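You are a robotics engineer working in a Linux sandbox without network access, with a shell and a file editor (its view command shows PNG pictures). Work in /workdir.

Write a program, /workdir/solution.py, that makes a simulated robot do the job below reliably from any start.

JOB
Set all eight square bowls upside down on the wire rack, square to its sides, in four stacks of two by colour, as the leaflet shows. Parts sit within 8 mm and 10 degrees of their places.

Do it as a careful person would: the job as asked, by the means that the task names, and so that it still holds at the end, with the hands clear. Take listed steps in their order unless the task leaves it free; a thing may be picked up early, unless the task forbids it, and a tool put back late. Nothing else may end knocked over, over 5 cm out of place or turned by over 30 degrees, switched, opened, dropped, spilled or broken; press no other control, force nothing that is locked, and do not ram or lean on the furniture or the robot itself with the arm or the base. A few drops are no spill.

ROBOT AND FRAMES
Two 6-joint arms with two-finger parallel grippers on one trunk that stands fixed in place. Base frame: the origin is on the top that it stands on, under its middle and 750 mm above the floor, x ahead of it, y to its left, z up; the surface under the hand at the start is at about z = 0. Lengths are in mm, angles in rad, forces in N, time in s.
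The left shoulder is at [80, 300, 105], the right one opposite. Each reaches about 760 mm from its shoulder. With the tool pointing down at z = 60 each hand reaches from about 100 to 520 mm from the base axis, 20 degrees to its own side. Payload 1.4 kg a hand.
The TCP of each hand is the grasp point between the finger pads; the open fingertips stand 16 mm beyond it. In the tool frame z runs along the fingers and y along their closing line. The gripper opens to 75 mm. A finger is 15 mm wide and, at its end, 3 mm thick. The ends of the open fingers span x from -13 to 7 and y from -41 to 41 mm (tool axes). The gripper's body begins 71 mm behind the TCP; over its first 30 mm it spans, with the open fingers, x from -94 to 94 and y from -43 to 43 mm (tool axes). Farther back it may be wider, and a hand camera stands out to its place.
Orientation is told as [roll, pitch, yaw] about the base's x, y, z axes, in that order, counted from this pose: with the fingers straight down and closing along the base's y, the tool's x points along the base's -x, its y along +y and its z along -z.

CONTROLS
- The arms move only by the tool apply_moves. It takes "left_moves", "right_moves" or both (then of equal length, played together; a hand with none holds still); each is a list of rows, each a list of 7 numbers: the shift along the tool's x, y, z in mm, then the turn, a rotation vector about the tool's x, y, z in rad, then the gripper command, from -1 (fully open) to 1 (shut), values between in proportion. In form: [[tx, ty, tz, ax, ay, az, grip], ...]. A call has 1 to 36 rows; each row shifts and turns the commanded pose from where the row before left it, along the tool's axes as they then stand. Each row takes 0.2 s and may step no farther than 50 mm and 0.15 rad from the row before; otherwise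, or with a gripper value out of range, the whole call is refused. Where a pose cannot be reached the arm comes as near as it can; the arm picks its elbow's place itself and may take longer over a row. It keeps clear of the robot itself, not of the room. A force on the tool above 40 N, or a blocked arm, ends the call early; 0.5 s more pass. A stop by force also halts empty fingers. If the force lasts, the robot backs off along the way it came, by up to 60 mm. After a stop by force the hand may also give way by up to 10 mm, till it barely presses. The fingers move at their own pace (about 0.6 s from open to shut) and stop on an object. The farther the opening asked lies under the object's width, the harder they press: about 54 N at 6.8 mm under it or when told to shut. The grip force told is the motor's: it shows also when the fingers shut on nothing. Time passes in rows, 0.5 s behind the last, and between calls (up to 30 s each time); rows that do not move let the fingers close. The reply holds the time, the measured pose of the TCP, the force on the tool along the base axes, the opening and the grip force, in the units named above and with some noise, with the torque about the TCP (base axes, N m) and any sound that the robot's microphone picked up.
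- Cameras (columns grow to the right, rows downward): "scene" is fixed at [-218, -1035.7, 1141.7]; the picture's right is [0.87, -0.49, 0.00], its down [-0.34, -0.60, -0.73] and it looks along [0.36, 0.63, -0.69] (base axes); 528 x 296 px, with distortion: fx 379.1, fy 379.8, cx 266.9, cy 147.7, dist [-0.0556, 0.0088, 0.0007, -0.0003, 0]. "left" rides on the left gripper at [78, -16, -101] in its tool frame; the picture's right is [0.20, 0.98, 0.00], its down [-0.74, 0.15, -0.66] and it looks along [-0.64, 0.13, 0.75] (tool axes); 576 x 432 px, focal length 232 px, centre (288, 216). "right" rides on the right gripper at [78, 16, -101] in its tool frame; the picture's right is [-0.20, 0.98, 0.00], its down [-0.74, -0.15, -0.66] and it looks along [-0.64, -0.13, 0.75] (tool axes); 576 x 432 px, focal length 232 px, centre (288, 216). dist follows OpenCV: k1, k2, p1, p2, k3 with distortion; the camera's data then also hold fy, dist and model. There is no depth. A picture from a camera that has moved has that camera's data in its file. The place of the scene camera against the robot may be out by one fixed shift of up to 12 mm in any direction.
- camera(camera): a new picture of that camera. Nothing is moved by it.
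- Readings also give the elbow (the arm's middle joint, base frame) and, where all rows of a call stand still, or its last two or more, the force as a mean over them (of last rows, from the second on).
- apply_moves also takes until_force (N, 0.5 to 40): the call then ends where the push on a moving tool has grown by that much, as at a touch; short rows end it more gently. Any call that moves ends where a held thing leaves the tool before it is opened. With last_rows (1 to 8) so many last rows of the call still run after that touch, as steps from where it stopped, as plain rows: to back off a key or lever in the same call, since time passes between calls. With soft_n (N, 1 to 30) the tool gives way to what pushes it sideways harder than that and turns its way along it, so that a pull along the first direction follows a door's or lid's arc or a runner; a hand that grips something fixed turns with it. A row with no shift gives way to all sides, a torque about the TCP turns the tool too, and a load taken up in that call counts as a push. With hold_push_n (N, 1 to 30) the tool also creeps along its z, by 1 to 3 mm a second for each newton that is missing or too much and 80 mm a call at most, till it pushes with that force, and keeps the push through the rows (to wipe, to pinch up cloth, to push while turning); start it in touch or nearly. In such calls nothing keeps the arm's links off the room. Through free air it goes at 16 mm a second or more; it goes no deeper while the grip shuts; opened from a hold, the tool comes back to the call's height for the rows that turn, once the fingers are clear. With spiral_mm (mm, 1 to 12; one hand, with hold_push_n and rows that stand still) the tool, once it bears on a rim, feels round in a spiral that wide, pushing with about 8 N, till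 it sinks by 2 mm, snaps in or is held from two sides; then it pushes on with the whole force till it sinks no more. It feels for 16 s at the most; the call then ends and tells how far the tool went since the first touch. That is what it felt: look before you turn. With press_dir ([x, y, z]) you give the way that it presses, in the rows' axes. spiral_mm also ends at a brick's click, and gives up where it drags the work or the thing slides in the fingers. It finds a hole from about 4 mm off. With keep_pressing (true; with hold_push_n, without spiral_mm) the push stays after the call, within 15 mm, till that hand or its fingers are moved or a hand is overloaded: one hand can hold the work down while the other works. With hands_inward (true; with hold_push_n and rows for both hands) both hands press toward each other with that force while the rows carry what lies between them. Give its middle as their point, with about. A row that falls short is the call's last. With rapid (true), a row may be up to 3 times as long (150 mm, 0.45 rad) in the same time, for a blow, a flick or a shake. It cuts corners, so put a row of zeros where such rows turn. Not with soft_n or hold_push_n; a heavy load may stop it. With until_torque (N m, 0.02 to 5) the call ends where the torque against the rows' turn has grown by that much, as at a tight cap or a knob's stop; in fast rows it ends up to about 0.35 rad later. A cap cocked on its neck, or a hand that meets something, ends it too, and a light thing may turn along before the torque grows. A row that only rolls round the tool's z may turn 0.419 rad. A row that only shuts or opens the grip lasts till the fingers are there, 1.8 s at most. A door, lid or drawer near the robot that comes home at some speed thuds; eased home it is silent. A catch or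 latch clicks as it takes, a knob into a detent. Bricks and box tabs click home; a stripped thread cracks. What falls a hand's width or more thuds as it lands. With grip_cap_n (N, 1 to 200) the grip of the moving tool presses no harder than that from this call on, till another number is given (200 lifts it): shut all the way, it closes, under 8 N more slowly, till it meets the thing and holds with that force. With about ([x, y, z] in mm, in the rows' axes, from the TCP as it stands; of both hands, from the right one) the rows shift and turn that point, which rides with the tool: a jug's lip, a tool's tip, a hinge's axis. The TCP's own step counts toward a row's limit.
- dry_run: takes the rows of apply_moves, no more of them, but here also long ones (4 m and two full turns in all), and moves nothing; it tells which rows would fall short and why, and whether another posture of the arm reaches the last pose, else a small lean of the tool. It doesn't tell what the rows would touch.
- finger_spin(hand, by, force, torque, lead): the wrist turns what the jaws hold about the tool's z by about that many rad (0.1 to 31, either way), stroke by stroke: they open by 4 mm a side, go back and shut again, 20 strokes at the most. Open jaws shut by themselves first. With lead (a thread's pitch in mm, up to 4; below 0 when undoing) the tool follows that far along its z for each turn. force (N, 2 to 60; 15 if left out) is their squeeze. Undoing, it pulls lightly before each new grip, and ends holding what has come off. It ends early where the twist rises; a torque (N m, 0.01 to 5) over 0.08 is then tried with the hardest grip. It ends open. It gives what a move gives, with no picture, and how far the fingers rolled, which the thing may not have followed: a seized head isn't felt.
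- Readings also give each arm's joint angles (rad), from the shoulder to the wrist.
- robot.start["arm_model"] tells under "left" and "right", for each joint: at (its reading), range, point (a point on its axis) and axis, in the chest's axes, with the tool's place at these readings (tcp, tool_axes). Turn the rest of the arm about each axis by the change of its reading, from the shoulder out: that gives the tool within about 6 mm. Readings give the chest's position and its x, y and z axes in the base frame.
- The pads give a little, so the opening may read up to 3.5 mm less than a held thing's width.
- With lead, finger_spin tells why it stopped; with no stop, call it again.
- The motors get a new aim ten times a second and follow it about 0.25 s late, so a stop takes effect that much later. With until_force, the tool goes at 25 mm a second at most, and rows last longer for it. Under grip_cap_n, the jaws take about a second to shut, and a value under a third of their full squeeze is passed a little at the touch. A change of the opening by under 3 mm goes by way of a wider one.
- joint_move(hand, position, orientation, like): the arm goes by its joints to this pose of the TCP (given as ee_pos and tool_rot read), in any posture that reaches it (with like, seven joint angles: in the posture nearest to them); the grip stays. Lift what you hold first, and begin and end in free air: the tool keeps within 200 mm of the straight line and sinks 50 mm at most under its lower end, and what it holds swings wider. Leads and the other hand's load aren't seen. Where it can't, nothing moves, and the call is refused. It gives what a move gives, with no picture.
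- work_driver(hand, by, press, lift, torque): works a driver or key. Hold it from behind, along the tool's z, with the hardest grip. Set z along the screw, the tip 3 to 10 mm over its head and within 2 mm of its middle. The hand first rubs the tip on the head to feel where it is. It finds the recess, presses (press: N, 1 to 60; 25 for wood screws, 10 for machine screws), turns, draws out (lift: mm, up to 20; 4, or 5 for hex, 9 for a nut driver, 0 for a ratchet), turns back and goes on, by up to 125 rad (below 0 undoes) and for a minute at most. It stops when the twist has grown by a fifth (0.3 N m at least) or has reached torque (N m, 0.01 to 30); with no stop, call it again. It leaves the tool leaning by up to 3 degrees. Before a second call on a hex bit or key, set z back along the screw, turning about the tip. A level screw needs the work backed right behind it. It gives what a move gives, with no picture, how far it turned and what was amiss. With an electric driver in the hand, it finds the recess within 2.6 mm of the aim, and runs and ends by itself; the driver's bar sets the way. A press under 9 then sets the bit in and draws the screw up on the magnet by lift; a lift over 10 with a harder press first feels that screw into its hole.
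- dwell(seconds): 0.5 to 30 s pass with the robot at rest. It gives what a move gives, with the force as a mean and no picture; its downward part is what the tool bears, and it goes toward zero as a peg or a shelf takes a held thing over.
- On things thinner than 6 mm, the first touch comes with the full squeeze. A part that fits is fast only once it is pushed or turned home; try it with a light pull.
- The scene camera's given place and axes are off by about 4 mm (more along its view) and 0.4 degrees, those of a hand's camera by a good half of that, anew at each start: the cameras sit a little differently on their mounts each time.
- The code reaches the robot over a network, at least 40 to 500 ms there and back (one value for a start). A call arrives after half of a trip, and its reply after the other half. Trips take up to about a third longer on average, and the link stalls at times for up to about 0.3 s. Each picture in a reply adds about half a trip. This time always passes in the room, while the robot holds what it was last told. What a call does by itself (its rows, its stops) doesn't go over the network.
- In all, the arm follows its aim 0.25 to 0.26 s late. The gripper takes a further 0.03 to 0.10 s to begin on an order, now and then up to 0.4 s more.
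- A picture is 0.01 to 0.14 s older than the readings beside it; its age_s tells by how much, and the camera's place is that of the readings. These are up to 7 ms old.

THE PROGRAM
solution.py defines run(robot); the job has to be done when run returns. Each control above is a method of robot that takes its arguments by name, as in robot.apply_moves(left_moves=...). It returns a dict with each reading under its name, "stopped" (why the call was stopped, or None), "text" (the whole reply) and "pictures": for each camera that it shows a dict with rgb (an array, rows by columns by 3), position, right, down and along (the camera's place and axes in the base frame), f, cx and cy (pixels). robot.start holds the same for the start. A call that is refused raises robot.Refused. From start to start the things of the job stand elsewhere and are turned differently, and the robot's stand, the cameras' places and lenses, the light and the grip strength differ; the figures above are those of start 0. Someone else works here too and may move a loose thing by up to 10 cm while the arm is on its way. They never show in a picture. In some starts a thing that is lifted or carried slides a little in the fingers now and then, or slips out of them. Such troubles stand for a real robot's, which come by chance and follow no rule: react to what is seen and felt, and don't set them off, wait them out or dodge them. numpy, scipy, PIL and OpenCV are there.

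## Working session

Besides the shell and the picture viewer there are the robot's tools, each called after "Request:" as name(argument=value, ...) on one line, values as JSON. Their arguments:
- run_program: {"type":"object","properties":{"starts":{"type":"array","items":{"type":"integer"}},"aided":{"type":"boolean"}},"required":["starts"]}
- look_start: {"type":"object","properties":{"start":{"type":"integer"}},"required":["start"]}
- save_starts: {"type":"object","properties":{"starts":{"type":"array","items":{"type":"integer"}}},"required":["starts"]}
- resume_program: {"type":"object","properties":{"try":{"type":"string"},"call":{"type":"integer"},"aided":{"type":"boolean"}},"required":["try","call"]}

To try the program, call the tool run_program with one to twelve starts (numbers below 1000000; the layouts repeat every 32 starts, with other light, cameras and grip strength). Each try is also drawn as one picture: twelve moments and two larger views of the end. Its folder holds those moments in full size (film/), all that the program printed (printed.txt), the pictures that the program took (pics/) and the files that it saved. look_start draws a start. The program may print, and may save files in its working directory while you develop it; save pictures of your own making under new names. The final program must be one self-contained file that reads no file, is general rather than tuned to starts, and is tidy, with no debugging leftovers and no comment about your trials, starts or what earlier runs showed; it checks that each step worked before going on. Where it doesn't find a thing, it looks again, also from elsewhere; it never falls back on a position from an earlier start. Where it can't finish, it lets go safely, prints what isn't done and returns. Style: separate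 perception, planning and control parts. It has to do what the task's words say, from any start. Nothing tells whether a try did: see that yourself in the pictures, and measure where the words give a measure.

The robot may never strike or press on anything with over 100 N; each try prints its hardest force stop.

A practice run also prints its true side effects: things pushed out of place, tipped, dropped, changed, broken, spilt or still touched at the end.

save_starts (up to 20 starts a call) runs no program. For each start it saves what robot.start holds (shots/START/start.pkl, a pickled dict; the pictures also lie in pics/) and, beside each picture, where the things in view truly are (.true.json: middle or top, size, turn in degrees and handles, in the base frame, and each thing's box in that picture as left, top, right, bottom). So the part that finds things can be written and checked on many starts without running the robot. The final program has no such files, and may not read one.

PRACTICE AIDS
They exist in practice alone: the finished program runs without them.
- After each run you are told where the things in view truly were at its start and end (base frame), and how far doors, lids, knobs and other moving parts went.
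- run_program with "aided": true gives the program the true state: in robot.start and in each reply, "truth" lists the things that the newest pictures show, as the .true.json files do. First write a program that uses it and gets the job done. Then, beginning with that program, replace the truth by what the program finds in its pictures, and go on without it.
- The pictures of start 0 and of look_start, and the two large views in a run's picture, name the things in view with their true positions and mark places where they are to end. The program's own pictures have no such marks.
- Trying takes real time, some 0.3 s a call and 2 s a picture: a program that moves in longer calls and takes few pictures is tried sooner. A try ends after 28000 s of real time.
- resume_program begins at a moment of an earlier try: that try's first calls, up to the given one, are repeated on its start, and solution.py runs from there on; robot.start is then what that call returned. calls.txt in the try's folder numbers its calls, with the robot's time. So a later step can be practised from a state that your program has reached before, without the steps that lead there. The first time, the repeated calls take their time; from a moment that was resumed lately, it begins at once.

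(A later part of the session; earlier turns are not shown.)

```bash
cd /workdir; cat src/c6_world.py src/e1_space.py
```

```text
class World:
    """Where the arms, the rack and the bowls are, as the hands' cameras tell."""

    CAMERA = doubt(1.0, 0.25)
    SLIDE = doubt((5, 1.5, 5), (3, 9, 3))
    LYING = doubt((0, 0, 0.7), (0.7, 0.7, 0))
    NUDGED, SHIFTED, TUMBLED = doubt((2, 2, 0), (0, 0, 3)), doubt((15, 15, 0), (0, 0, 15)), doubt(15, 25)
    TUMBLES = np.array([turn(z=heading) @ turn(y=tilt) @ turn(z=twist) for twist in (0, np.pi / 4)
                        for tilt, count in ((0, 1), (0.7, 5), (1.6, 6), (2.5, 6), (np.pi, 1))
                        for heading in np.arange(count) * 2 * np.pi / count])

    def __init__(self, start):
        self.limbs = {name: Limb(start, name) for name in HANDS}
        self.calibration = Calibration()
        self.rack = None
        self.bowls, self.lost = [], []
        self.glimpses = collections.deque(maxlen=5)
        self.between_hands = shift(*np.mean([limb.tool[:2, 3] for limb in self.limbs.values()], axis=0))

    @property
    def rack_guess(self):
        """Where to look for the rack."""
        return self.between_hands if self.rack is None else self.rack

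    def forget(self, bowl):
        self.bowls.remove(bowl)
        self.lost.append(bowl.middle)

    def drop(self, limb):
        """Notes that a hand holds nothing."""
        bowl = self.held_by(limb)
        if bowl is not None:
            print(f"the {bowl.colour} bowl has slipped from the {limb.name} hand")
            self.forget(bowl)

    def other(self, limb):
        return self.limbs[OTHER[limb.name]]

    def held_by(self, limb):
        return next((bowl for bowl in self.bowls if bowl.holder is limb), None)

    def missing(self):
        return [colour for colour in STACKS for _ in range(2 - sum(b.colour == colour for b in self.bowls))]

    def twin(self, bowl):
        return next((other for other in self.bowls if other.colour == bowl.colour and other is not bowl), None)

    def over_deck(self, point, beyond=0.0):
        return self.rack is not None and (np.abs(carry(inverse(self.rack), point)[:2]) < RACK_HALF + beyond).all()

    def on_rack(self, bowl):
        return bowl.holder is None and bowl.middle[2] > DECK and self.over_deck(bowl.middle, 30)

    def uncovered(self):
        return [bowl for bowl in self.bowls if not any(self.covers(upper, bowl) for upper in self.bowls)]

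    def doubtful(self):
        """The bowls on the rack that may not lie flat, and have not yet been seen from enough sides."""
        return [bowl for bowl in self.uncovered() if self.on_rack(bowl) and bowl.support is None and bowl.sightings < 4]

    def covers(self, upper, lower):
        """Whether one bowl lies in or on another."""
        offset = upper.middle - lower.middle
        return upper.holder is None and offset[2] > NESTING / 2 and np.hypot(*offset[:2]) < 30 + 2 * offset[2] < 140

    def nested_under(self, bowl):
        """The bowl's twin, if the two make a stack upside down."""
        twin = self.twin(bowl)
        if twin is None or bowl.holder or twin.holder or bowl.mouth_up:
            return None
        return twin if np.linalg.norm(carry(bowl.pose, (0, 0, NESTING)) - twin.middle) < 0.7 * NESTING else None

    def expect_rack(self, view):
        """Masks what hides the rack, and gives its expected pose in the camera's frame and the doubt of that."""
        view.hidden = view.arms() | cv2.dilate((view.likeness("any") > 0.6).astype(np.uint8), np.ones((5, 5)))
        expected, slopes = self.calibration.expect(view.limb, self.calibration.state)
        return expected, slopes @ self.calibration.doubt @ slopes.T + handed_on(view.doubt, expected)

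    def note_rack(self, view, fit):
        """Calibrates on a sighting of the rack; the bowls on it go along with it."""
        calibration = self.calibration
        calibration.update(view.limb, fit.pose, fit.doubt + handed_on(self.CAMERA, fit.pose))
        rack = calibration.rack(calibration.state)
        for bowl in filter(self.on_rack, self.bowls):
            bowl.local = rack @ inverse(self.rack) @ bowl.local
        self.rack = rack
        for limb in self.limbs.values():
            limb.model = calibration.arm(limb, calibration.state)
        view.pose, view.doubt, view.on_rack = rack @ inverse(fit.pose), self.CAMERA, True

    def sight_rack(self, view, widely=False):
        """Finds the rack where it is expected, or widely round there."""
        if self.rack is None:
            if not widely:
                return False
            self.calibration.move_rack(self.rack_guess)
        expected, known = self.expect_rack(view)
        loose = known + handed_on(doubt(3, 1), expected)
        if widely:
            x, y = lattice(range(-135, 136, 45), range(-135, 136, 45)).T
            yaw = 0.15 * np.resize([-1, 1], len(x)) * (self.rack is not None)
            guesses = inverse(view.pose) @ self.rack_guess @ shift(x, y) @ turn(z=yaw)
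            fit = find_rack(view, guesses, loose + doubt((20, 20, 0), (0, 0, 6)), (36, 8))
        else:
            fit = find_rack(view, [expected], loose, (36, 8) if np.trace(known[:3, :3]) > 150 else (14, 6))
        if not fit.matched > RACK_MATCH:
            return False
        if self.rack is None or fit.surprises(expected, known):
            self.calibration.move_rack(view.pose @ fit.pose)
            for bowl in self.bowls:
                bowl.views = []
        self.note_rack(view, fit)
        return True

    def rack_unchanged(self, view):
        """A quick check from close by: whether the rack and the bowls on it show where they are expected."""
        expected, known = self.expect_rack(view)
        fit = fit_rack(view, expected, known, (8,))
        if not fit.matched > RACK_MATCH or fit.surprises(expected, known):
            return False
        for bowl in filter(self.on_rack, self.bowls):
            self.hide_before(view, bowl, [self.nested_under(bowl)])
            if bowl_share(view, bowl.pose) > 0.3 and bowl_share(view, bowl.pose, bowl.colour) < 0.65:
                return False
        self.note_rack(view, fit)
        return True

    def hide_before(self, view, bowl, ignoring=()):
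        """Masks what stands before a bowl, and marks its twin, which would blur its outline."""
        distance = np.linalg.norm(view.own(bowl.middle))
        view.hidden = view.arms(distance + 15)
        if bowl.middle[2] < DECK and bowl.holder is None:
            view.hidden |= view.covered([view.own(carry(self.rack, lattice(*bar.T))) for bar in RACK_BARS], 1)
        for other in self.bowls:
            if other is not bowl and other not in ignoring:
                if other.colour == bowl.colour or np.linalg.norm(view.own(other.middle)) < distance:
                    view.hidden |= view.covered([view.own(other.body)], 2) * (ALIKE if other.colour == bowl.colour else HIDING)

    def fit(self, view, bowl, pose_doubt, ignoring=(), shape=BOWL_SHAPE):
        """Fits a bowl to a picture, starting from where it is taken to be."""
        self.hide_before(view, bowl, ignoring)
        guess = bowl.pose if bowl.support is None else bowl.levelled(bowl.support)
        if bowl.holder is not view.limb:
            pose_doubt = pose_doubt + handed_on(view.doubt, inverse(view.pose) @ guess)
        return fit_bowl([view], bowl.colour, guess, pose_doubt, shape)

    def note_bowl(self, view, bowl, fit):
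        bowl.move_to(fit.pose)
        bowl.doubt = fit.doubt + handed_on(self.CAMERA, inverse(view.pose) @ fit.pose)

    def lying_at(self, view, colour, pixel, ignoring, or_pair):
        """What best explains a patch of a colour: a bowl flat on the table or the rack, or a stack of two there."""
        ray, best = view.ray(pixel), (NO_FIT, None)
        for support in (0.0, DECK, DECK + NESTING)[:2 + or_pair]:
            distance = (support + BOWL_HEIGHT / 2 - view.pose[2, 3]) / ray[2]
            point = view.pose[:3, 3] + distance * ray
            if not 80 < distance < SIGHT or support and not self.over_deck(point):
                continue
            shape, ways_up = (PAIR_SHAPE, [False]) if support > DECK else (BOWL_SHAPE, [True, False])
            for mouth_up, yaw in itertools.product(ways_up, (0, np.pi / 6, np.pi / 3)):
                bowl = Bowl(colour, resting(*point[:2], support, yaw, mouth_up), support=support)
                fit = self.fit(view, bowl, self.LYING + self.SHIFTED, ignoring, shape)
                if fit.seen > 0.5 and fit.matched > best[0].matched and bowl_share(view, fit.pose, colour) > 0.75:
                    best = fit, support
        return best

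    def pair_up(self, bowl, paired):
        """Notes that a bowl's twin lies nested under it, or that it does not."""
        twin = self.twin(bowl)
        if paired:
            if twin is None:
                twin = Bowl(bowl.colour, None)
                self.bowls.append(twin)
            twin.local, twin.doubt, twin.support = bowl.pose @ shift(z=NESTING), bowl.doubt, DECK
        elif twin is not None and np.linalg.norm(twin.middle - bowl.middle) < 2 * NESTING:
            self.forget(twin)

    def track(self, view, bowl):
        """Fits a known bowl anew. Tells whether that worked, or None if the picture does not tell."""
        inner = self.nested_under(bowl)
        self.hide_before(view, bowl, [inner])
        if bowl_share(view, bowl.pose) < 0.5:
            return None
        bare = bowl_share(view, bowl.pose, "any") < 0.6
        known = bowl.doubt if bowl.support is None else self.LYING
        if bowl.holder is not None:
            known = handed_on(self.SLIDE, bowl.local)
        shape, paired = (BOWL_SHAPE, None) if inner is None else (PAIR_SHAPE, True)
        fit = self.fit(view, bowl, known + self.NUDGED, [inner], shape)
        if fit.matched < 0.85:
            fit = max(fit, self.fit(view, bowl, known + self.SHIFTED, [inner], shape), key=lambda f: f.matched)
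        if fit.matched < 0.85 and bowl.holder is None:
            rival, support = self.lying_at(view, bowl.colour, view.project(view.own(fit.pose[:3, 3])), [bowl, inner],
                                           inner is not None or self.twin(bowl) is None)
            if rival.matched > max(fit.matched + 0.1, 0.8):
                fit, bowl.support, paired = rival, support, support > DECK
        if fit.seen < 0.3 or fit.matched < 0.7:
            return False if bare else None
        self.note_bowl(view, bowl, fit)
        if paired is not None and bowl.support is not None:
            self.pair_up(bowl, paired)
        return True

    def best_fit(self, bowl, guesses, inner=None):
        """The best fit of a bowl, alone or on a nested twin, to all the pictures that are kept of it."""
        for view in bowl.views:
            self.hide_before(view, bowl, [inner])
        fits = [fit_bowl(bowl.views, bowl.colour, guess, self.TUMBLED, PAIR_SHAPE if inner else BOWL_SHAPE)
                for guess in guesses]
        fits = [fit for fit in fits if fit.seen > 0.35
                and all(bowl_share(view, fit.pose, bowl.colour) > 0.75 for view in bowl.views)]
        return max(fits, key=lambda fit: fit.matched, default=NO_FIT)

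    def study(self, view, bowl):
        """Fits a bowl that may lie in any way to this picture and the last ones at once; tells whether that worked."""
        self.hide_before(view, bowl)
        if apart(view.pose, bowl.pose)[0] < 200 or bowl_share(view, bowl.pose) < 0.5:
            return False
        bowl.views = [view] + bowl.views[:3]
        if len(bowl.views) == 1:
            return False
        inner = self.nested_under(bowl)
        fit = self.best_fit(bowl, [bowl.pose], inner)
        if fit.matched < 0.85 or bowl.askew or bowl.doubt is None:
            rival = self.best_fit(bowl, shift(*bowl.middle) @ self.TUMBLES)
            fit = rival if rival.matched > fit.matched + (0.1 if inner else 0.0) else fit
        if fit.matched < 0.75:
            bowl.views = [view]
            return False
        self.note_bowl(view, bowl, fit)
        return True

    def tumbled_at(self, colour, *glimpses):
        """A bowl in any pose that explains patches in two pictures, if their rays cross."""
        (first, ray), (second, other_ray) = glimpses
        eyes, rays = np.array([first.pose[:3, 3], second.pose[:3, 3]]), np.array([ray, other_ray])
        distances = np.linalg.lstsq(np.c_[ray, -other_ray], eyes[1] - eyes[0], rcond=None)[0]
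        points = eyes + distances[:, None] * rays
        if ray @ other_ray > 0.97 or np.linalg.norm(points[0] - points[1]) > 35 \
                or not 80 < distances.min() <= distances.max() < SIGHT or not 0 < points[0, 2] < DECK + 130:
            return None
        bowl = Bowl(colour, shift(*points.mean(axis=0)))
        bowl.views = [first]
        return bowl if self.study(second, bowl) else None

    def candidates(self, view, colour):
        """Bowls that would explain the patches of a colour which no known bowl explains."""
        known = view.covered([view.own(bowl.body) for bowl in self.bowls if bowl.colour == colour], 2)
        pixels = find_patches(view, colour, known)
        for pixel in pixels:
            fit, support = self.lying_at(view, colour, pixel, [], self.missing().count(colour) == 2)
            if fit.seen > 0.55 and fit.matched > 0.8:
                bowl = Bowl(colour, None, support=support)
                self.note_bowl(view, bowl, fit)
                yield bowl
        rays = [ray for ray in map(view.ray, pixels) if ray[2] < -0.25][:2]
        earlier = [(old, ray) for its_colour, old, ray in self.glimpses if its_colour == colour]
        if not any(old is view for old, _ in earlier):
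            self.glimpses.extend((colour, view, ray) for ray in rays)
            for ray, glimpse in itertools.product(rays, reversed(earlier)):
                yield self.tumbled_at(colour, glimpse, (view, ray))

    def discover(self, view, colour):
        """Looks for a bowl of that colour that is not yet known, and gives it."""
        for bowl in filter(None, self.candidates(view, colour)):
            if all(np.linalg.norm(bowl.middle - other.middle) > 0.7 * NESTING for other in self.bowls):
                self.bowls.append(bowl)
                if bowl.support == DECK + NESTING:
                    self.pair_up(bowl, True)
                return bowl
        return None

    def come_to_rest(self, bowl):
        """Notes that a bowl lies flat once it was seen so twice."""
        if bowl.holder is None and bowl.support is None and bowl.sightings >= 2:
            for support in (0.0, DECK, DECK + NESTING):
                distance, angle = apart(bowl.pose, bowl.levelled(support))
                if distance < 4 and angle < 6:
                    bowl.support, bowl.views = support, []

    def sight_bowls(self, view, target=None):
        """Follows the known bowls, forgets those that are gone and looks for the missing. Gives those it saw."""
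        seen = []
        for bowl in sorted(self.bowls, key=lambda b: apart(b.pose, view.pose)[0]):
            out_of_sight = self.on_rack(bowl) and not view.on_rack or apart(bowl.pose, view.pose)[0] > SIGHT
            if bowl is not target and (bowl.holder or out_of_sight) or bowl not in self.uncovered():
                continue
            verdict = self.track(view, bowl)
            if verdict is not False and bowl.holder is None and bowl.support is None:
                verdict = self.study(view, bowl) or verdict
            if verdict:
                seen.append(bowl)
                bowl.sightings += 1
                self.come_to_rest(bowl)
            elif verdict is not None and bowl.holder is None:
                self.forget(bowl)
        for colour in self.missing():
            if colour in self.missing() and (bowl := self.discover(view, colour)):
                seen.append(bowl)
        return seen
# ----------------------------------------------------------------------------
# Planning
# ----------------------------------------------------------------------------

WORKSPACE = np.array([(-160, -720), (700, 720)])
TRUNK_RADIUS = 55.0
LEAFLET_LEAN, LEAFLET_HEIGHT = 0.35, 300.0
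RESTS = {hand: np.array([(side * swing, -0.35, 1.5, 1.2, 0, 0) for swing in (0, 0.6, 1.2)])
         for hand, side in zip(HANDS, (1, -1))}
BOWL_BALLS = np.c_[lattice((-24, 0, 24), (-24, 0, 24), [3]), [25.0] * 9]


def box_distance(points, low, high):
    beyond = np.maximum(np.asarray(low) - points, points - np.asarray(high))
    return np.linalg.norm(np.maximum(beyond, 0), axis=-1) + np.minimum(beyond.max(axis=-1), 0)


def ball_distance(points, middles, radii):
    squares = (points ** 2).sum(-1)[..., None] - 2 * points @ np.swapaxes(middles, -1, -2) \
        + (middles ** 2).sum(-1)[..., None, :]
    return (np.sqrt(np.maximum(squares, 0)) - radii).min(axis=-1)


def gap_between(balls, others):
    """The least distance between two sets of middles and radii."""
    return (ball_distance(balls[0], *others) - balls[1]).min(axis=-1)


def efforts(poses):
    """The lengths of the steps along tool poses, in rows at an easy pace."""
    distances, angles = apart(poses[..., :-1, :, :], poses[..., 1:, :, :])
    return np.maximum(distances / 36, angles / 6.3)


def bowl_distance(points, pose):
    """About how far points are from a bowl, taken as solid."""
    x, y, z = np.moveaxis(carry(inverse(pose), points), -1, 0)
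    out = np.cbrt(np.abs(x * x * x) + np.abs(y * y * y)) - np.clip(42 + 0.35 * z, 33, 48)
    up = np.abs(z) - BOWL_HEIGHT / 2
    return np.hypot(np.maximum(out, 0), np.maximum(up, 0)) + np.minimum(np.maximum(out, up), 0)


def rack_distance(points, pose):
    """How far points are from the rack, with the room under its deck taken as solid."""
    points = np.abs(carry(inverse(pose), points))
    return np.minimum(box_distance(points, (-999, -999, -999), (*RACK_HALF, RACK_BARS[2, 1, 2])),
                      box_distance(points, RACK_BARS[0, 0] * [1, 1, 0] - [0, 3, 0], RACK_BARS[0, 1]))


def hand_load(limb, opening, load=None):
    """Balls that cover a hand, and a bowl at that pose in it."""
    balls = hand_balls(limb.name, opening)
    return balls if load is None else np.vstack([balls, np.c_[carry(load, BOWL_BALLS[:, :3]), BOWL_BALLS[:, 3]]])


class Space:
    """The room that one arm has. Bowls that it is to ignore are left out; the other arm would stand aside."""

    def __init__(self, world, limb, on_hand, ignoring=(), floor=0.0):
        self.model, self.on_hand, self.rack = limb.model, on_hand, world.rack
        self.floor = floor if world.rack is not None else RACK_BARS[0, 1, 2]
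        bowls = [bowl for bowl in world.bowls if bowl not in ignoring and bowl.holder is not limb]
        self.bowls = [bowl.pose for bowl in bowls if bowl.pose[2, 3] + BOWL_HEIGHT / 2 > floor]
        other = world.other(limb)
        joints = RESTS[other.name][-1] if other in ignoring else other.joints
        middles, radii = other.model.balls(joints, hand_load(other, other.width))
        self.balls = np.vstack([other.model.base - [0, 0, 30], middles]), np.r_[70, radii]
        # The leaflet stands behind the things of the job, so the arms keep to the near side of them.
        far = world.rack_guess[0, 3] + (55 if world.rack is None else RACK_HALF[0] + 15)
        middles, radii = self.model.balls(limb.joints, hand_load(limb, limb.width))
        reached = [middles + radii[:, None] * (1, 0, 0)] + [bowl.middle + (65, 0, -22) for bowl in world.bowls]
        x, y, z = np.vstack(reached).T
        self.far = [np.max(x - LEAFLET_LEAN * z, where=side * y > 0, initial=far) for side in (1, -1)]

    def distance(self, points):
        """How far points are from the nearest thing above the floor."""
        x, y, z = np.moveaxis(points, -1, 0)
        behind = np.where(y > 0, *self.far) + LEAFLET_LEAN * np.minimum(z, LEAFLET_HEIGHT) - x
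        gaps = [np.maximum(behind, z - LEAFLET_HEIGHT), np.hypot(x, y) - TRUNK_RADIUS,
                -box_distance(points[..., :2], *WORKSPACE), ball_distance(points, *self.balls)]
        gaps += [bowl_distance(points, pose) for pose in self.bowls]
        if self.rack is not None:
            gaps.append(rack_distance(points, self.rack))
        return np.min(gaps, axis=0)

    def room(self, joints):
        """For each posture, the least gap in mm between the arm and anything else."""
        middles, radii = self.model.balls(np.nan_to_num(joints), self.on_hand)
        floor = self.floor * (np.arange(len(radii)) >= 2)
        gap = (np.minimum(self.distance(middles), middles[..., 2] - floor) - radii).min(axis=-1)
        hand, base = middles[..., ARM_BALLS:, :], self.model.base
        for offsets, radius in ((np.maximum(hand - base, (-np.inf, -np.inf, 0)), 80), (hand - middles[..., :1, :], 35),
                                (hand - middles[..., 1:2, :], 30)):
            gap = np.minimum(gap, (np.linalg.norm(offsets, axis=-1) - radii[ARM_BALLS:]).min(axis=-1) - radius)
        wrist = middles[..., ARM_BALLS - 1, :2] - base[:2]
        ahead = wrist[..., 0] * np.cos(joints[..., 0]) + wrist[..., 1] * np.sin(joints[..., 0])
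        return np.nan_to_num(np.minimum(gap, ahead - 55), nan=-100.0)

    def ease(self, tools, least_room=3.0):
        """For rows of tool poses, how easily the arm takes all of them: about 1 at best, under 0 if it cannot."""
        joints = self.model.joints(tools)
        slack = self.model.slack(joints).min(axis=-1)
        room = np.full(slack.shape, -100.0)
        room[slack > 0.05] = self.room(joints[slack > 0.05]).min(axis=-1)
        shares = np.minimum([(slack - 0.05) / 0.2, (room - least_room) / 25], 1.5)
        return np.where(shares.min(axis=0) > 0, 0.8 * np.minimum(shares.min(axis=0), 1) + 0.15 * shares.mean(axis=0), -9)

    def route(self, start, goal, random, margin=35.0):
        """Postures that lead from start to goal with as much room as can be had, and the room that they lack."""
        low, high = self.model.low + 0.06, self.model.high - 0.06
        shares = np.linspace(0, 1, 28)[:, None]
        bows = np.sin(np.pi * shares * [1, 2, 3]) / [1, 2, 3]
        direct = start + shares * (goal - start)
        ends = self.room(np.array([start, goal]))
        wanted = np.minimum(margin, np.minimum(ends[0] + 250 * shares, ends[1] + 250 * (1 - shares)))[:, 0]

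        def judge(bends):
            paths = np.clip(direct + bows @ bends, np.minimum(low, direct), np.maximum(high, direct))
            lack = np.maximum(wanted - self.room(paths), 0)
            length = np.linalg.norm(np.diff(paths, axis=-2) * [3, 3, 2, 1, 1, 0.6], axis=-1).sum(-1)
            return length + 0.02 * (lack ** 2).mean(-1) + 0.1 * lack.max(-1), lack.max(-1), paths

        best, width = np.zeros((3, 6)), np.full((3, 6), 0.4)
        for trial in range(14):
            if (trial == 0 or trial > 3) and judge(best)[1] < 4:
                break
            bends = np.concatenate([best[None], best + width * random.standard_normal((60, 3, 6))])
            elite = bends[np.argsort(judge(bends)[0])[:8]]
            best, width = elite[0], 0.5 * width + 0.45 * elite.std(axis=0)
        _, lack, path = judge(best)
        return path, max(lack, 12 - ends[1])
```

```bash
cd /workdir; cat src/e2_plans.py
```

```text
FAR, CLEAR, NEAR = 70.0, 45.0, 25.0
LOOSE = 6.0
NEARLY = 2.5
TIPS = (0.0, 0.12, 0.24, 0.36)


class Grasp:
    """A tool's pose in a bowl's frame, the way back from there, and how far the tool tips on that way."""

    def __init__(self, by_base, tool, back, tip=0.0, flaw=0.0):
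        self.by_base, self.tool, self.back, self.tip = by_base, tool, np.asarray(back, float), tip
        self.flaw = flaw + 0.5 * tip
        self.opening, self.closing = (WIDE_OPEN, 67.0) if by_base else (36.0, 0.0)
        self.held = self.at(3.5 if by_base else 0.0)

    def at(self, gap):
        gap = np.asarray(gap, float)
        return frame(pos=gap[..., None] * self.back) @ self.tool @ turn(y=-self.tip * np.maximum(gap, 0) / FAR)

    @property
    def way(self):
        return self.at([0, NEAR, CLEAR, FAR])

    def holds(self, width):
        return 69 < width < 74.6 if self.by_base else 1.2 < width < 9

    def firm(self, width):
        """The base tapers, so a wide grip on it can slide farther. A wide pinch has slid into the wall's bend."""
        return self.holds(width) and (width > 72.6 if self.by_base else width < 4.5)


def as_held(bowl, way=None):
    """The grasp as it is now seen on a held bowl, with its own or another's way back."""
    way = way or bowl.grasp
    return Grasp(bowl.grasp.by_base, inverse(bowl.local), way.back, way.tip)


def withdrawal(tool):
    """The poses by which opened fingers leave a wall that they pinched: straight back, then back and up."""
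    return [tool @ shift(z=-40), shift(z=25) @ tool @ shift(z=-85)]


def wall_grasps():
    """Pinches of a wall just under the rim, with the fingers along its slope."""
    grasps = []
    for quarter, side, slant in itertools.product(QUARTERS, (0, np.pi), (0.1, -0.25, -0.6)):
        wall = quarter @ shift(0, 44.5, 18) @ turn(x=-0.3)
        tool = wall @ frame(TOOL_DOWN) @ turn(z=side) @ turn(y=slant)
        grasps.append(Grasp(False, tool, wall[:3, 2], flaw=0.04 * side + 0.15 * (slant > 0)))
    return grasps


def base_grasps(slant=0.7, depth=16.5):
    """Grips across the base, with the tips as far up the wall as the open fingers go. The slant gives the reach."""
    tool = shift(z=depth - BOWL_HEIGHT / 2) @ turn(y=-slant) @ shift(-4, 0, -15)
    return [Grasp(True, quarter @ tool, (0, 0, -1), tip) for quarter in QUARTERS for tip in TIPS]


WALL_GRASPS, BASE_GRASPS = wall_grasps(), base_grasps()


class Planner:
    """Chooses what to do next, and the poses to do it in."""

    def __init__(self, world):
        self.world = world
        self.random = np.random.default_rng(0)

    def placer(self, bowl):
        """The arm that reaches this bowl's stack."""
        return self.world.limbs["left" if STACKS[bowl.colour][1] > 0 else "right"]

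    def place(self, colour, layer, spread=1.0):
        x, y = STACKS[colour]
        return self.world.rack @ resting(spread * x, y, DECK + layer * NESTING, 0.0, False)

    def aim(self, colour, layer):
        """The place, but just clear of the stack before or behind it."""
        return self.place(colour, layer, 1.035)

    def misfit(self, bowl, layer):
        """How far a bowl is off its place in that layer; up to 1 is well within what the job allows."""
        place = self.place(bowl.colour, layer)
        step = step_between(place, alike(bowl.pose, place))
        return max(np.linalg.norm(step[:2]) / 5.5, abs(step[2]) / (NESTING / 2), np.linalg.norm(step[3:]) / 0.12)

    def stack(self, colour):
        """The bowls that sit in their places in one stack, from the bottom up."""
        bowls = sorted((b for b in self.world.bowls if b.colour == colour and self.world.on_rack(b)),
                       key=lambda b: b.pose[2, 3])
        stack = []
        for bowl in bowls:
            bowl.placed = self.misfit(bowl, len(stack)) < (1.3 if bowl.placed else 1.0)
            if bowl.placed:
                stack.append(bowl)
        return stack

    def undone(self):
        return [(colour, layer) for colour, layer in ORDER if len(self.stack(colour)) <= layer]

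    def usable(self, colour):
        return [bowl for bowl in self.world.bowls if bowl.colour == colour and not bowl.given_up]

    def due(self):
        """The colour of the leaflet's next step for which there is a bowl."""
        return next((colour for colour, layer in self.undone() if len(self.usable(colour)) > layer), None)

    def astray(self):
        """The bowls that lie on the rack out of place, the highest first."""
        bowls = [b for b in self.world.bowls if self.world.on_rack(b) and b not in self.stack(b.colour)]
        return sorted(bowls, key=lambda b: -b.pose[2, 3])

    def lower_twin(self, bowl):
        """The bowl's twin, if that lies flat on the rack in or nearly in its place."""
        twin = self.world.twin(bowl)
        if twin and self.world.on_rack(twin) and not twin.askew and self.misfit(twin, 0) < NEARLY:
            return twin if bowl.holder or not self.world.covers(twin, bowl) else None
        return None

    def seat(self, bowl):
        """Where a bowl is to come to rest."""
        twin = self.lower_twin(bowl)
        return shift(z=NESTING) @ twin.levelled(DECK) if twin else self.aim(bowl.colour, 0)

    def seat_is_free(self, bowl):
        shape, others = carry(self.seat(bowl), BOWL_SHAPE[::8]), set(self.astray()) - {bowl, self.lower_twin(bowl)}
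        return all(bowl_distance(shape, other.pose).min() > -2 for other in others)

    def is_next(self, bowl):
        """Whether a held bowl may go to its seat: it is due or has had its turn, and nothing lies in the way."""
        return (bowl.from_rack or self.due() == bowl.colour) and self.seat_is_free(bowl)

    def needs_only_a_shift(self, bowl):
        return self.world.on_rack(bowl) and bowl.shifts < 3 and self.seat_is_free(bowl) \
            and self.misfit(bowl, bool(self.lower_twin(bowl))) < NEARLY

    def route(self, limb, start, goal):
        """Postures that take an arm and its load to a goal, above all that lies on the table."""
        bowl = self.world.held_by(limb)
        space = Space(self.world, limb, hand_load(limb, limb.width, bowl and bowl.local), floor=BOWL_HEIGHT + 5)
        for _ in range(3):
            path, lack = space.route(start, goal, self.random)
            if lack < 18:
                return path
        raise NoWay(f"the {limb.name} arm has no free way")

    def gap_to_other(self, limb, joints, others):
        """For postures of an arm, their distance from the other arm in any of its postures."""
        other = self.world.other(limb)
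        balls = limb.model.balls(joints, hand_load(limb, WIDE_OPEN))
        busy, sizes = other.model.balls(np.atleast_2d(others), hand_load(other, WIDE_OPEN))
        return gap_between(balls, (busy.reshape(-1, 3), np.tile(sizes, len(busy))))

    def rest(self, limb, clear_of):
        """A folded posture, swung aside as far as the other arm's postures call for."""
        rests = RESTS[limb.name]
        return rests[np.argmax(np.minimum(self.gap_to_other(limb, rests, clear_of), 70))]

    def viewpoint(self, limb, target, distance, slope, unlike=(), clear_of=None):
        """A posture in which the camera sees a target from about so far and so steeply, unlike those given."""
        count, random = 5000, self.random
        far = distance * random.uniform(0.85, 1.25, count)
        steep = np.clip(slope + random.uniform(-0.3, 0.3, count), 0, np.pi / 2)
        sights = shift(*target) @ turn(z=random.uniform(-np.pi, np.pi, count)) @ turn(y=np.pi / 2 + steep) \
            @ turn(z=random.uniform(-np.pi, np.pi, count)) @ shift(z=-far)
        joints = limb.model.joints(sights @ turn(x=-0.42) @ inverse(limb.mount))
        keep = limb.model.slack(joints) > 0.12
        joints, sights, far, steep = joints[keep], sights[keep], far[keep], steep[keep]
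        space = Space(self.world, limb, hand_load(limb, WIDE_OPEN), floor=BOWL_HEIGHT + 5)
        room = space.room(joints)
        if clear_of is not None:
            room = np.minimum(room, self.gap_to_other(limb, joints, clear_of) - 70)
        rays = target + np.linspace(0.25, 0.9, 6)[:, None] * (sights[:, None, :3, 3] - target)
        blocked = np.maximum(25 - space.distance(rays).min(axis=-1), 0)
        cost = 3 * np.abs(far / distance - 1) + 3 * np.abs(steep - slope) + 0.03 * blocked \
            + 0.25 * np.abs(joints - limb.joints).max(axis=-1) + 0.05 * np.maximum(45 - room, 0) + 99 * (room < 25)
        if len(unlike):
            cost -= 1.5 * np.minimum(np.linalg.norm(joints[:, None] - np.array(unlike), axis=-1).min(axis=-1), 1.5)
        if not len(cost) or cost.min() > 50:
            raise NoWay(f"the {limb.name} hand finds no place to look from")
        return joints[cost.argmin()]

    def rack_viewpoint(self, limb, unlike=(), clear_of=None):
        return self.viewpoint(limb, carry(self.world.rack_guess, (0, 0, DECK)), 320, 0.87, unlike, clear_of)

    def spots_to_search(self, points):
        """Spots all over the table and the rack, those near the points first."""
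        spots = np.vstack([lattice(np.arange(10, 620, 120), np.arange(-600, 601, 120), [BOWL_HEIGHT / 2]),
                           carry(self.world.rack, lattice((-50, 50), (-90, 90), [DECK + BOWL_HEIGHT / 2]))])
        return spots[np.argsort(np.linalg.norm(spots[:, None] - np.array(points), axis=-1).min(axis=1))]

    def nested(self, pose):
        """The bowls that one at this pose lies in or on so closely that fingers fit round both."""
        return [bowl for bowl in self.world.bowls if apart(bowl.pose, pose)[0] < 2.5 * NESTING]

    def grasp_merits(self, limb, bowl, poses, ignoring=()):
        """The grasps that suit a bowl lying at these poses, and their merits for each pose."""
        grasps = WALL_GRASPS if poses[0, 2, 2] > -0.2 else BASE_GRASPS
        space = Space(self.world, limb, hand_load(limb, grasps[0].opening), [bowl, *self.nested(poses[0]), *ignoring])
        merits = space.ease(poses[:, None, None] @ np.array([grasp.way for grasp in grasps]))
        return grasps, merits - np.array([grasp.flaw for grasp in grasps])

    def picks(self, bowl, ignoring=()):
        """The merits of the arms and grasps that could take up a bowl."""
        placer = self.placer(bowl)
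        best = self.world.other(placer) if bowl.mouth_up else placer
        options = {}
        for limb in self.world.limbs.values():
            grasps, merits = self.grasp_merits(limb, bowl, bowl.pose[None], [self.world.other(limb), *ignoring])
            for grasp, merit in zip(grasps, merits[0]):
                if merit > -1:
                    glare = max((bowl.pose @ grasp.tool @ limb.mount)[0, 2], 0)
                    options[limb, grasp] = merit + 0.6 * (limb is best) - 0.1 * glare - 0.4 * bowl.tried.count(grasp)
        return options

    def pick(self, bowl):
        options = self.picks(bowl)
        return max(options, key=options.get)

    def wanted(self):
        """The bowls to take up next: those that are astray on the rack, else those that are due."""
        return self.astray() or [b for b in self.usable(self.due()) if not self.world.on_rack(b)]

    def next_bowl(self):
        """The wanted bowl that is easiest to take, else one that is in its way; None if there is none."""
        world, wanted = self.world, self.wanted()
        merits = {bowl: max(picks.values()) + self.seat_is_free(bowl) for bowl in wanted
                  if bowl in world.uncovered() and (picks := self.picks(bowl))}
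        if merits:
            return max(merits, key=merits.get)
        near = sorted((b for b in world.uncovered() if b not in wanted), key=lambda b: apart(b.pose, wanted[0].pose)[0])
        for bowl in near:
            if (world.covers(bowl, wanted[0]) or self.picks(wanted[0], [bowl])) and self.picks(bowl):
                return bowl
        return None

    def crowding(self, pose, bowl):
        """Whether another bowl lies too near a pose on the table."""
        return any(apart(other.pose, pose)[0] < 112 for other in self.world.bowls if other is not bowl)

    def ways_down(self, limb, grasp, poses):
        """The ways in which a bowl held so could be set down, and their merits for each of these poses."""
        ways = [Grasp(grasp.by_base, grasp.tool, (0, 0, np.sign(poses[0, 2, 2])), tip) for tip in TIPS]
        ignoring = [self.world.other(limb), self.world.held_by(self.world.other(limb)), *self.nested(poses[0])]
        space = Space(self.world, limb, hand_load(limb, grasp.opening), ignoring)
        merits = space.ease(poses[:, None, None] @ np.array([way.way for way in ways]), 0.0)
        return ways, merits - np.array([way.flaw for way in ways])

    def way_to_seat(self, limb, grasp, seats):
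        """Of a seat's like poses the one that the hand reaches with the least turning, and the way down to it."""
        ways, merits = self.ways_down(limb, grasp, seats)
        if merits.max() < -1:
            raise NoWay(f"the {limb.name} hand cannot reach the stack")
        merits -= apart(seats @ grasp.tool, limb.tool)[1][:, None] / 90
        seat, way = np.unravel_index(merits.argmax(), merits.shape)
        return seats[seat], ways[way]

    def spot(self, limb, bowl):
        """A free pose on the table, and the way down to it, from where the arm that needs the bowl can take it."""
        placer, mouth_up = self.placer(bowl), not bowl.grasp.by_base
        taker = self.world.other(placer) if mouth_up else placer
        x, y, yaw = self.random.uniform((90, -520, -np.pi), (560, 520, np.pi), (6000, 3)).T
        space = Space(self.world, limb, None, [self.world.other(limb)])
        free = np.minimum(space.distance(np.c_[x, y, 0 * x + 30]), np.hypot(x - limb.model.base[0], y - limb.model.base[1]) - 70)
        poses = resting(x, y, 0.0, yaw, mouth_up)[free > 72]
        free = free[free > 72]
        for height in (0, 12, 35):
            ways, merits = self.ways_down(limb, as_held(bowl), shift(z=height) @ poses)
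            if np.sum(merits.max(axis=1) > -1) > 20:
                break
        first = np.minimum(merits.max(axis=1), 0.8) + np.minimum(free, 110) / 80 \
            - np.linalg.norm(poses[:, :3, 3] - taker.model.base, axis=1) / 1500
        chosen = np.argsort(-first)[:120]
        second = self.grasp_merits(taker, bowl, poses[chosen], [self.world.other(taker)])[1].max(axis=1)
        best = chosen[np.argmax(first[chosen] + 1.5 * second)]
        if merits[best].max() < -1:
            raise Setback(f"there is no spot to set the {bowl.colour} bowl down")
        return shift(z=height) @ poses[best], ways[merits[best].argmax()]

    def hand_over(self, giver, bowl):
        """Where a pinched bowl changes hands: just above its seat, as low and flat as the arms allow.

        Gives that pose, the seat and the other hand's grasp.
        """
        taker, random = self.world.other(giver), self.random
        grasps = [grasp for grasp in BASE_GRASPS if not grasp.tip]
        held, reaching = np.array([grasp.held for grasp in grasps]), np.array([grasp.at([0, FAR]) for grasp in grasps])
        seats = self.seat(bowl) @ QUARTERS
        giving = Space(self.world, giver, hand_load(giver, bowl.grasp.opening), [taker])
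        taking = Space(self.world, taker, hand_load(taker, WIDE_OPEN), [giver, bowl, *self.nested(seats[0])])
        choices = np.argwhere(np.array([self.ways_down(taker, g, seats)[1].max(axis=1) for g in grasps]).T > -1)
        if not len(choices):
            raise NoWay(f"the {taker.name} hand cannot reach the {bowl.colour} stack")

        def turning(steps, chosen, shares):
            """The bowl's poses on its way to just above the seat, which it reaches at a share of 0."""
            steps, ends = shares[:, None] * steps[:, None], seats[chosen[:, 0], None] @ shift(z=-NEAR)
            rots = Rotation.from_rotvec(steps[..., 3:].reshape(-1, 3)).as_matrix().reshape(len(steps), -1, 3, 3)
            return frame(rots @ ends[..., :3, :3], ends[..., :3, 3] + steps[..., :3])

        def costs(steps, chosen):
            poses = turning(steps, chosen, np.array([1.0, 0.7, 0.4, 0.0]))
            pinch = poses[:, 0] @ inverse(bowl.local)
            gives = giver.model.joints(np.stack([pinch, *withdrawal(pinch), shift(z=CLEAR) @ pinch], 1))
            takes = taker.model.joints(np.concatenate([poses[:, :1] @ reaching[chosen[:, 1]],
                                                       poses[:, 1:] @ held[chosen[:, 1], None]], 1))
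            slack = np.minimum(giver.model.slack(gives).min(axis=1), taker.model.slack(takes).min(axis=1))
            cost, ok = 500 - 50 * slack, np.flatnonzero(slack > 0.05)[:600]
            poses, gives, takes, steps = poses[ok], gives[ok], takes[ok], steps[ok]
            rims = BOWL_SHAPE[-64::4] @ np.swapaxes(poses[..., :3, :3], -1, -2) + poses[..., None, :3, 3]
            pinching, withdrawn = (giver.model.balls(gives[:, k], giving.on_hand) for k in (0, 2))
            rooms = [giving.room(gives).min(axis=1) - 17, taking.room(takes[:, :4]).min(axis=1) - 12,
                     (giving.distance(rims[:, :3]).min(axis=-1) - [16, 10, 7]).min(axis=1),
                     gap_between(taker.model.balls(takes[:, 0], taking.on_hand), pinching) - 5,
                     gap_between(taker.model.balls(takes[:, 4], taking.on_hand), withdrawn) - 15,
                     ball_distance(rims.reshape(len(ok), 64, 3), *withdrawn).min(axis=1) - 12,
                     100 * (slack[ok] - 0.13)]
            cost[ok] = np.linalg.norm(steps[:, :3], axis=1) / 15 + 1.5 * np.linalg.norm(steps[:, 3:], axis=1) \
                + 4 * np.arccos(-poses[:, 0, 2, 2]) + 0.5 * np.maximum(-poses[:, 0, 0, 2], 0) \
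                + (np.minimum(rooms, 0) ** 2).sum(axis=0) / 8
            return cost

        steps = random.uniform((-60, -50, 0, -1.4, -1.4, -0.9), (30, 50, 170, 1.4, 1.4, 0.9), (12000, 6))
        chosen = random.choice(choices, len(steps))
        for width in (1.0, 1.0, 0.7, 0.5, 0.4, 0.3, 0.2, 0.1, 0.0):
            cost = costs(steps, chosen)
            top = np.resize(np.argsort(cost)[:20], 300)
            jitter = width * random.standard_normal((300, 6)) * [15, 15, 15, 0.15, 0.15, 0.15]
            jitter[:20] = 0
            steps, chosen = steps[top] + jitter, chosen[top]
        if cost.min() > 25:
            raise NoWay(f"the hands cannot pass the {bowl.colour} bowl between them")
        return turning(steps[:1], chosen[:1], np.ones(1))[0, 0], seats[chosen[0, 0]], grasps[chosen[0, 1]]
```

```bash
cd /workdir; cat src/g1_arm.py
```

```text
# ----------------------------------------------------------------------------
# Control
# ----------------------------------------------------------------------------

SLOW, BRISK = 0.4, 1.5
SPEEDING_UP = 0.45


def straight(limb, *goals):
    """Postures that take a tool along straight lines."""
    shares = np.linspace(0, 1, 7)[1:, None]
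    lines = [stepped(a, shares * step_between(a, b)) for a, b in zip((limb.tool, *goals), goals)]
    path = limb.model.joints(np.concatenate(lines))
    if np.isnan(path).any() or limb.model.slack(path[-1]) < -0.02:
        raise Setback(f"the {limb.name} arm cannot reach that far")
    return path


def timed(limb, path, paces, wait=0):
    """A posture for each row: after so many still rows through a path, each stretch at its pace, easing in and out."""
    path = np.vstack([limb.joints, path])
    fine = np.vstack([np.linspace(a, b, 6, endpoint=False) for a, b in zip(path, path[1:])] + [path[-1]])
    lengths = efforts(limb.told.pose(fine)) + 1e-6
    marks = np.r_[0, np.cumsum(lengths)]
    limits = np.r_[0, np.repeat(np.broadcast_to(paces, len(path) - 1), 6)[:-1], 0]
    speeds = np.sqrt((limits ** 2 + 2 * SPEEDING_UP * np.abs(marks[:, None] - marks)).min(axis=1))
    times = np.r_[0, np.cumsum(2 * lengths / (speeds[1:] + speeds[:-1]))]
    ticks = np.r_[np.zeros(wait), np.linspace(0, times[-1], int(times[-1]) + 2)[1:]]
    return np.array([np.interp(ticks, times, joint) for joint in fine.T]).T


class Drive:
    """Moves the arms. The command leads the joints by their sag and play, so that they arrive in spite of both."""

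    PLAY = np.array([3, 4, 8, 7, 5, 4]) * 1e-3
    MOST_ROWS = 36

    def __init__(self, robot, world):
        self.robot, self.world = robot, world
        self.commands = {}
        self.sags = {limb: np.zeros(6) for limb in world.limbs.values()}
        self.openings = {limb: WIDE_OPEN for limb in world.limbs.values()}

    def call(self, control, **arguments):
        """Calls a control. After any mishap the commanded poses count as unknown."""
        commands, self.commands = self.commands, {}
        try:
            reply = getattr(self.robot, control)(**arguments)
        except self.robot.Refused as refusal:
            raise Setback(f"a move was refused: {refusal}") from None
        for limb in self.world.limbs.values():
            limb.note(reply)
            if f"({limb.name} hand): the held thing left" in reply["text"]:
                self.world.drop(limb)
        if reply["stopped"]:
            raise Setback(reply["stopped"])
        if "out of reach" not in reply["text"]:
            self.commands = commands

    def command(self, limb):
        """The commanded posture, from which rows count. If it is not known, a move to where the hand is sets it."""
        if limb not in self.commands:
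            joints = np.clip(limb.joints + self.sags[limb], limb.told.low + 0.005, limb.told.high - 0.005)
            pose = limb.told.pose(joints)
            rot = pose[:3, :3] @ TOOL_DOWN
            yaw = np.arctan2(rot[1, 0], rot[0, 0])
            rest = turn(z=-yaw)[:3, :3] @ rot
            angles = [np.arctan2(-rest[1, 2], rest[1, 1]), np.arctan2(-rest[2, 0], rest[0, 0]), yaw]
            try:
                self.call("joint_move", hand=limb.name, position=pose[:3, 3].tolist(),
                          orientation=[float(angle) for angle in angles], like=limb.angles)
            except Setback as setback:
                print(setback)
                joints = limb.joints
            self.commands[limb] = joints
        return self.commands[limb]

    def row(self, limb, step):
        return step.tolist() + [1 - 2 * self.openings[limb] / WIDE_OPEN]

    def play(self, commands):
        """Commands the postures of one arm or both, each a row."""
        for first in range(0, max(map(len, commands.values())), self.MOST_ROWS):
            moves, ends, rapid = {}, {}, False
            for limb, postures in commands.items():
                postures = np.clip(postures[first:][:self.MOST_ROWS], limb.told.low + 0.005, limb.told.high - 0.005)
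                poses = limb.told.pose(np.vstack([self.command(limb), postures]))
                moves[limb.name + "_moves"] = [self.row(limb, step) for step in step_between(poses[:-1], poses[1:])]
                ends[limb], rapid = postures[-1], rapid or bool(efforts(poses).max() > 1.3)
            self.commands.update(ends)
            self.call("apply_moves", **moves, rapid=rapid)
            for limb, end in ends.items():
                if np.abs(end - limb.joints).max() > 0.15:
                    self.commands = {}
                    raise Setback(f"the {limb.name} arm did not follow")

    def steer(self, paths):
        """Brings the joints of one arm or both to postures, each a row, and learns how they sag at the last."""
        commands, headings = {}, {}
        count = max(map(len, paths.values()))
        for limb, path in paths.items():
            lead, heading = self.command(limb) - limb.joints, np.zeros(6)
            commands[limb], last = [], limb.joints
            for posture in np.pad(path, ((0, count - len(path)), (0, 0)), "edge"):
                heading = np.where(np.abs(posture - last) > 3e-4, np.sign(posture - last), heading)
                commands[limb].append(posture + np.where(heading == 0, lead, self.sags[limb] + self.PLAY * heading))
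                headings[limb], last = heading, posture
        self.play(commands)
        for limb, heading in headings.items():
            if limb in self.commands:
                sag = np.clip(self.commands[limb] - limb.joints - self.PLAY * heading, -0.03, 0.03)
                self.sags[limb] = np.where(heading == 0, self.sags[limb], sag)

    def follow(self, limb, path, paces=BRISK):
        self.command(limb)
        self.steer({limb: timed(limb, path, paces)})

    def glide(self, limb, *goals):
        self.follow(limb, straight(limb, *goals), SLOW)

    def settle(self, limb, goal, within, tries=3):
        """Works a tool up to a pose near by."""
        for _ in range(tries):
            if max(apart(limb.tool, goal)) > within:
                self.steer({limb: limb.model.joints(goal)[None]})

    def press(self, limb, goal):
        """Glides till something may stop the tool, which is then not taken for sag."""
        sag = self.sags[limb]
        self.glide(limb, goal)
        self.sags[limb] = sag

    def relax(self, *limbs):
        """Eases the commands back to where the arms are, so that they no longer strain against anything."""
        self.play({limb: np.linspace(self.command(limb), limb.joints + self.sags[limb], 4)[1:] for limb in limbs})

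    def grip(self, limb, opening):
        if opening != self.openings[limb]:
            self.openings[limb] = opening
            self.call("apply_moves", **{limb.name + "_moves": [self.row(limb, np.zeros(6))]})

    def part(self, giver, opening, away, taker, goal):
        """In one go, one hand opens and draws away, and the other moves on as soon as it is free."""
        paths = {giver: timed(giver, straight(giver, *away), BRISK, wait=1),
                 taker: timed(taker, straight(taker, goal), BRISK, wait=4)}
        self.openings[giver] = opening
        self.steer(paths)
```

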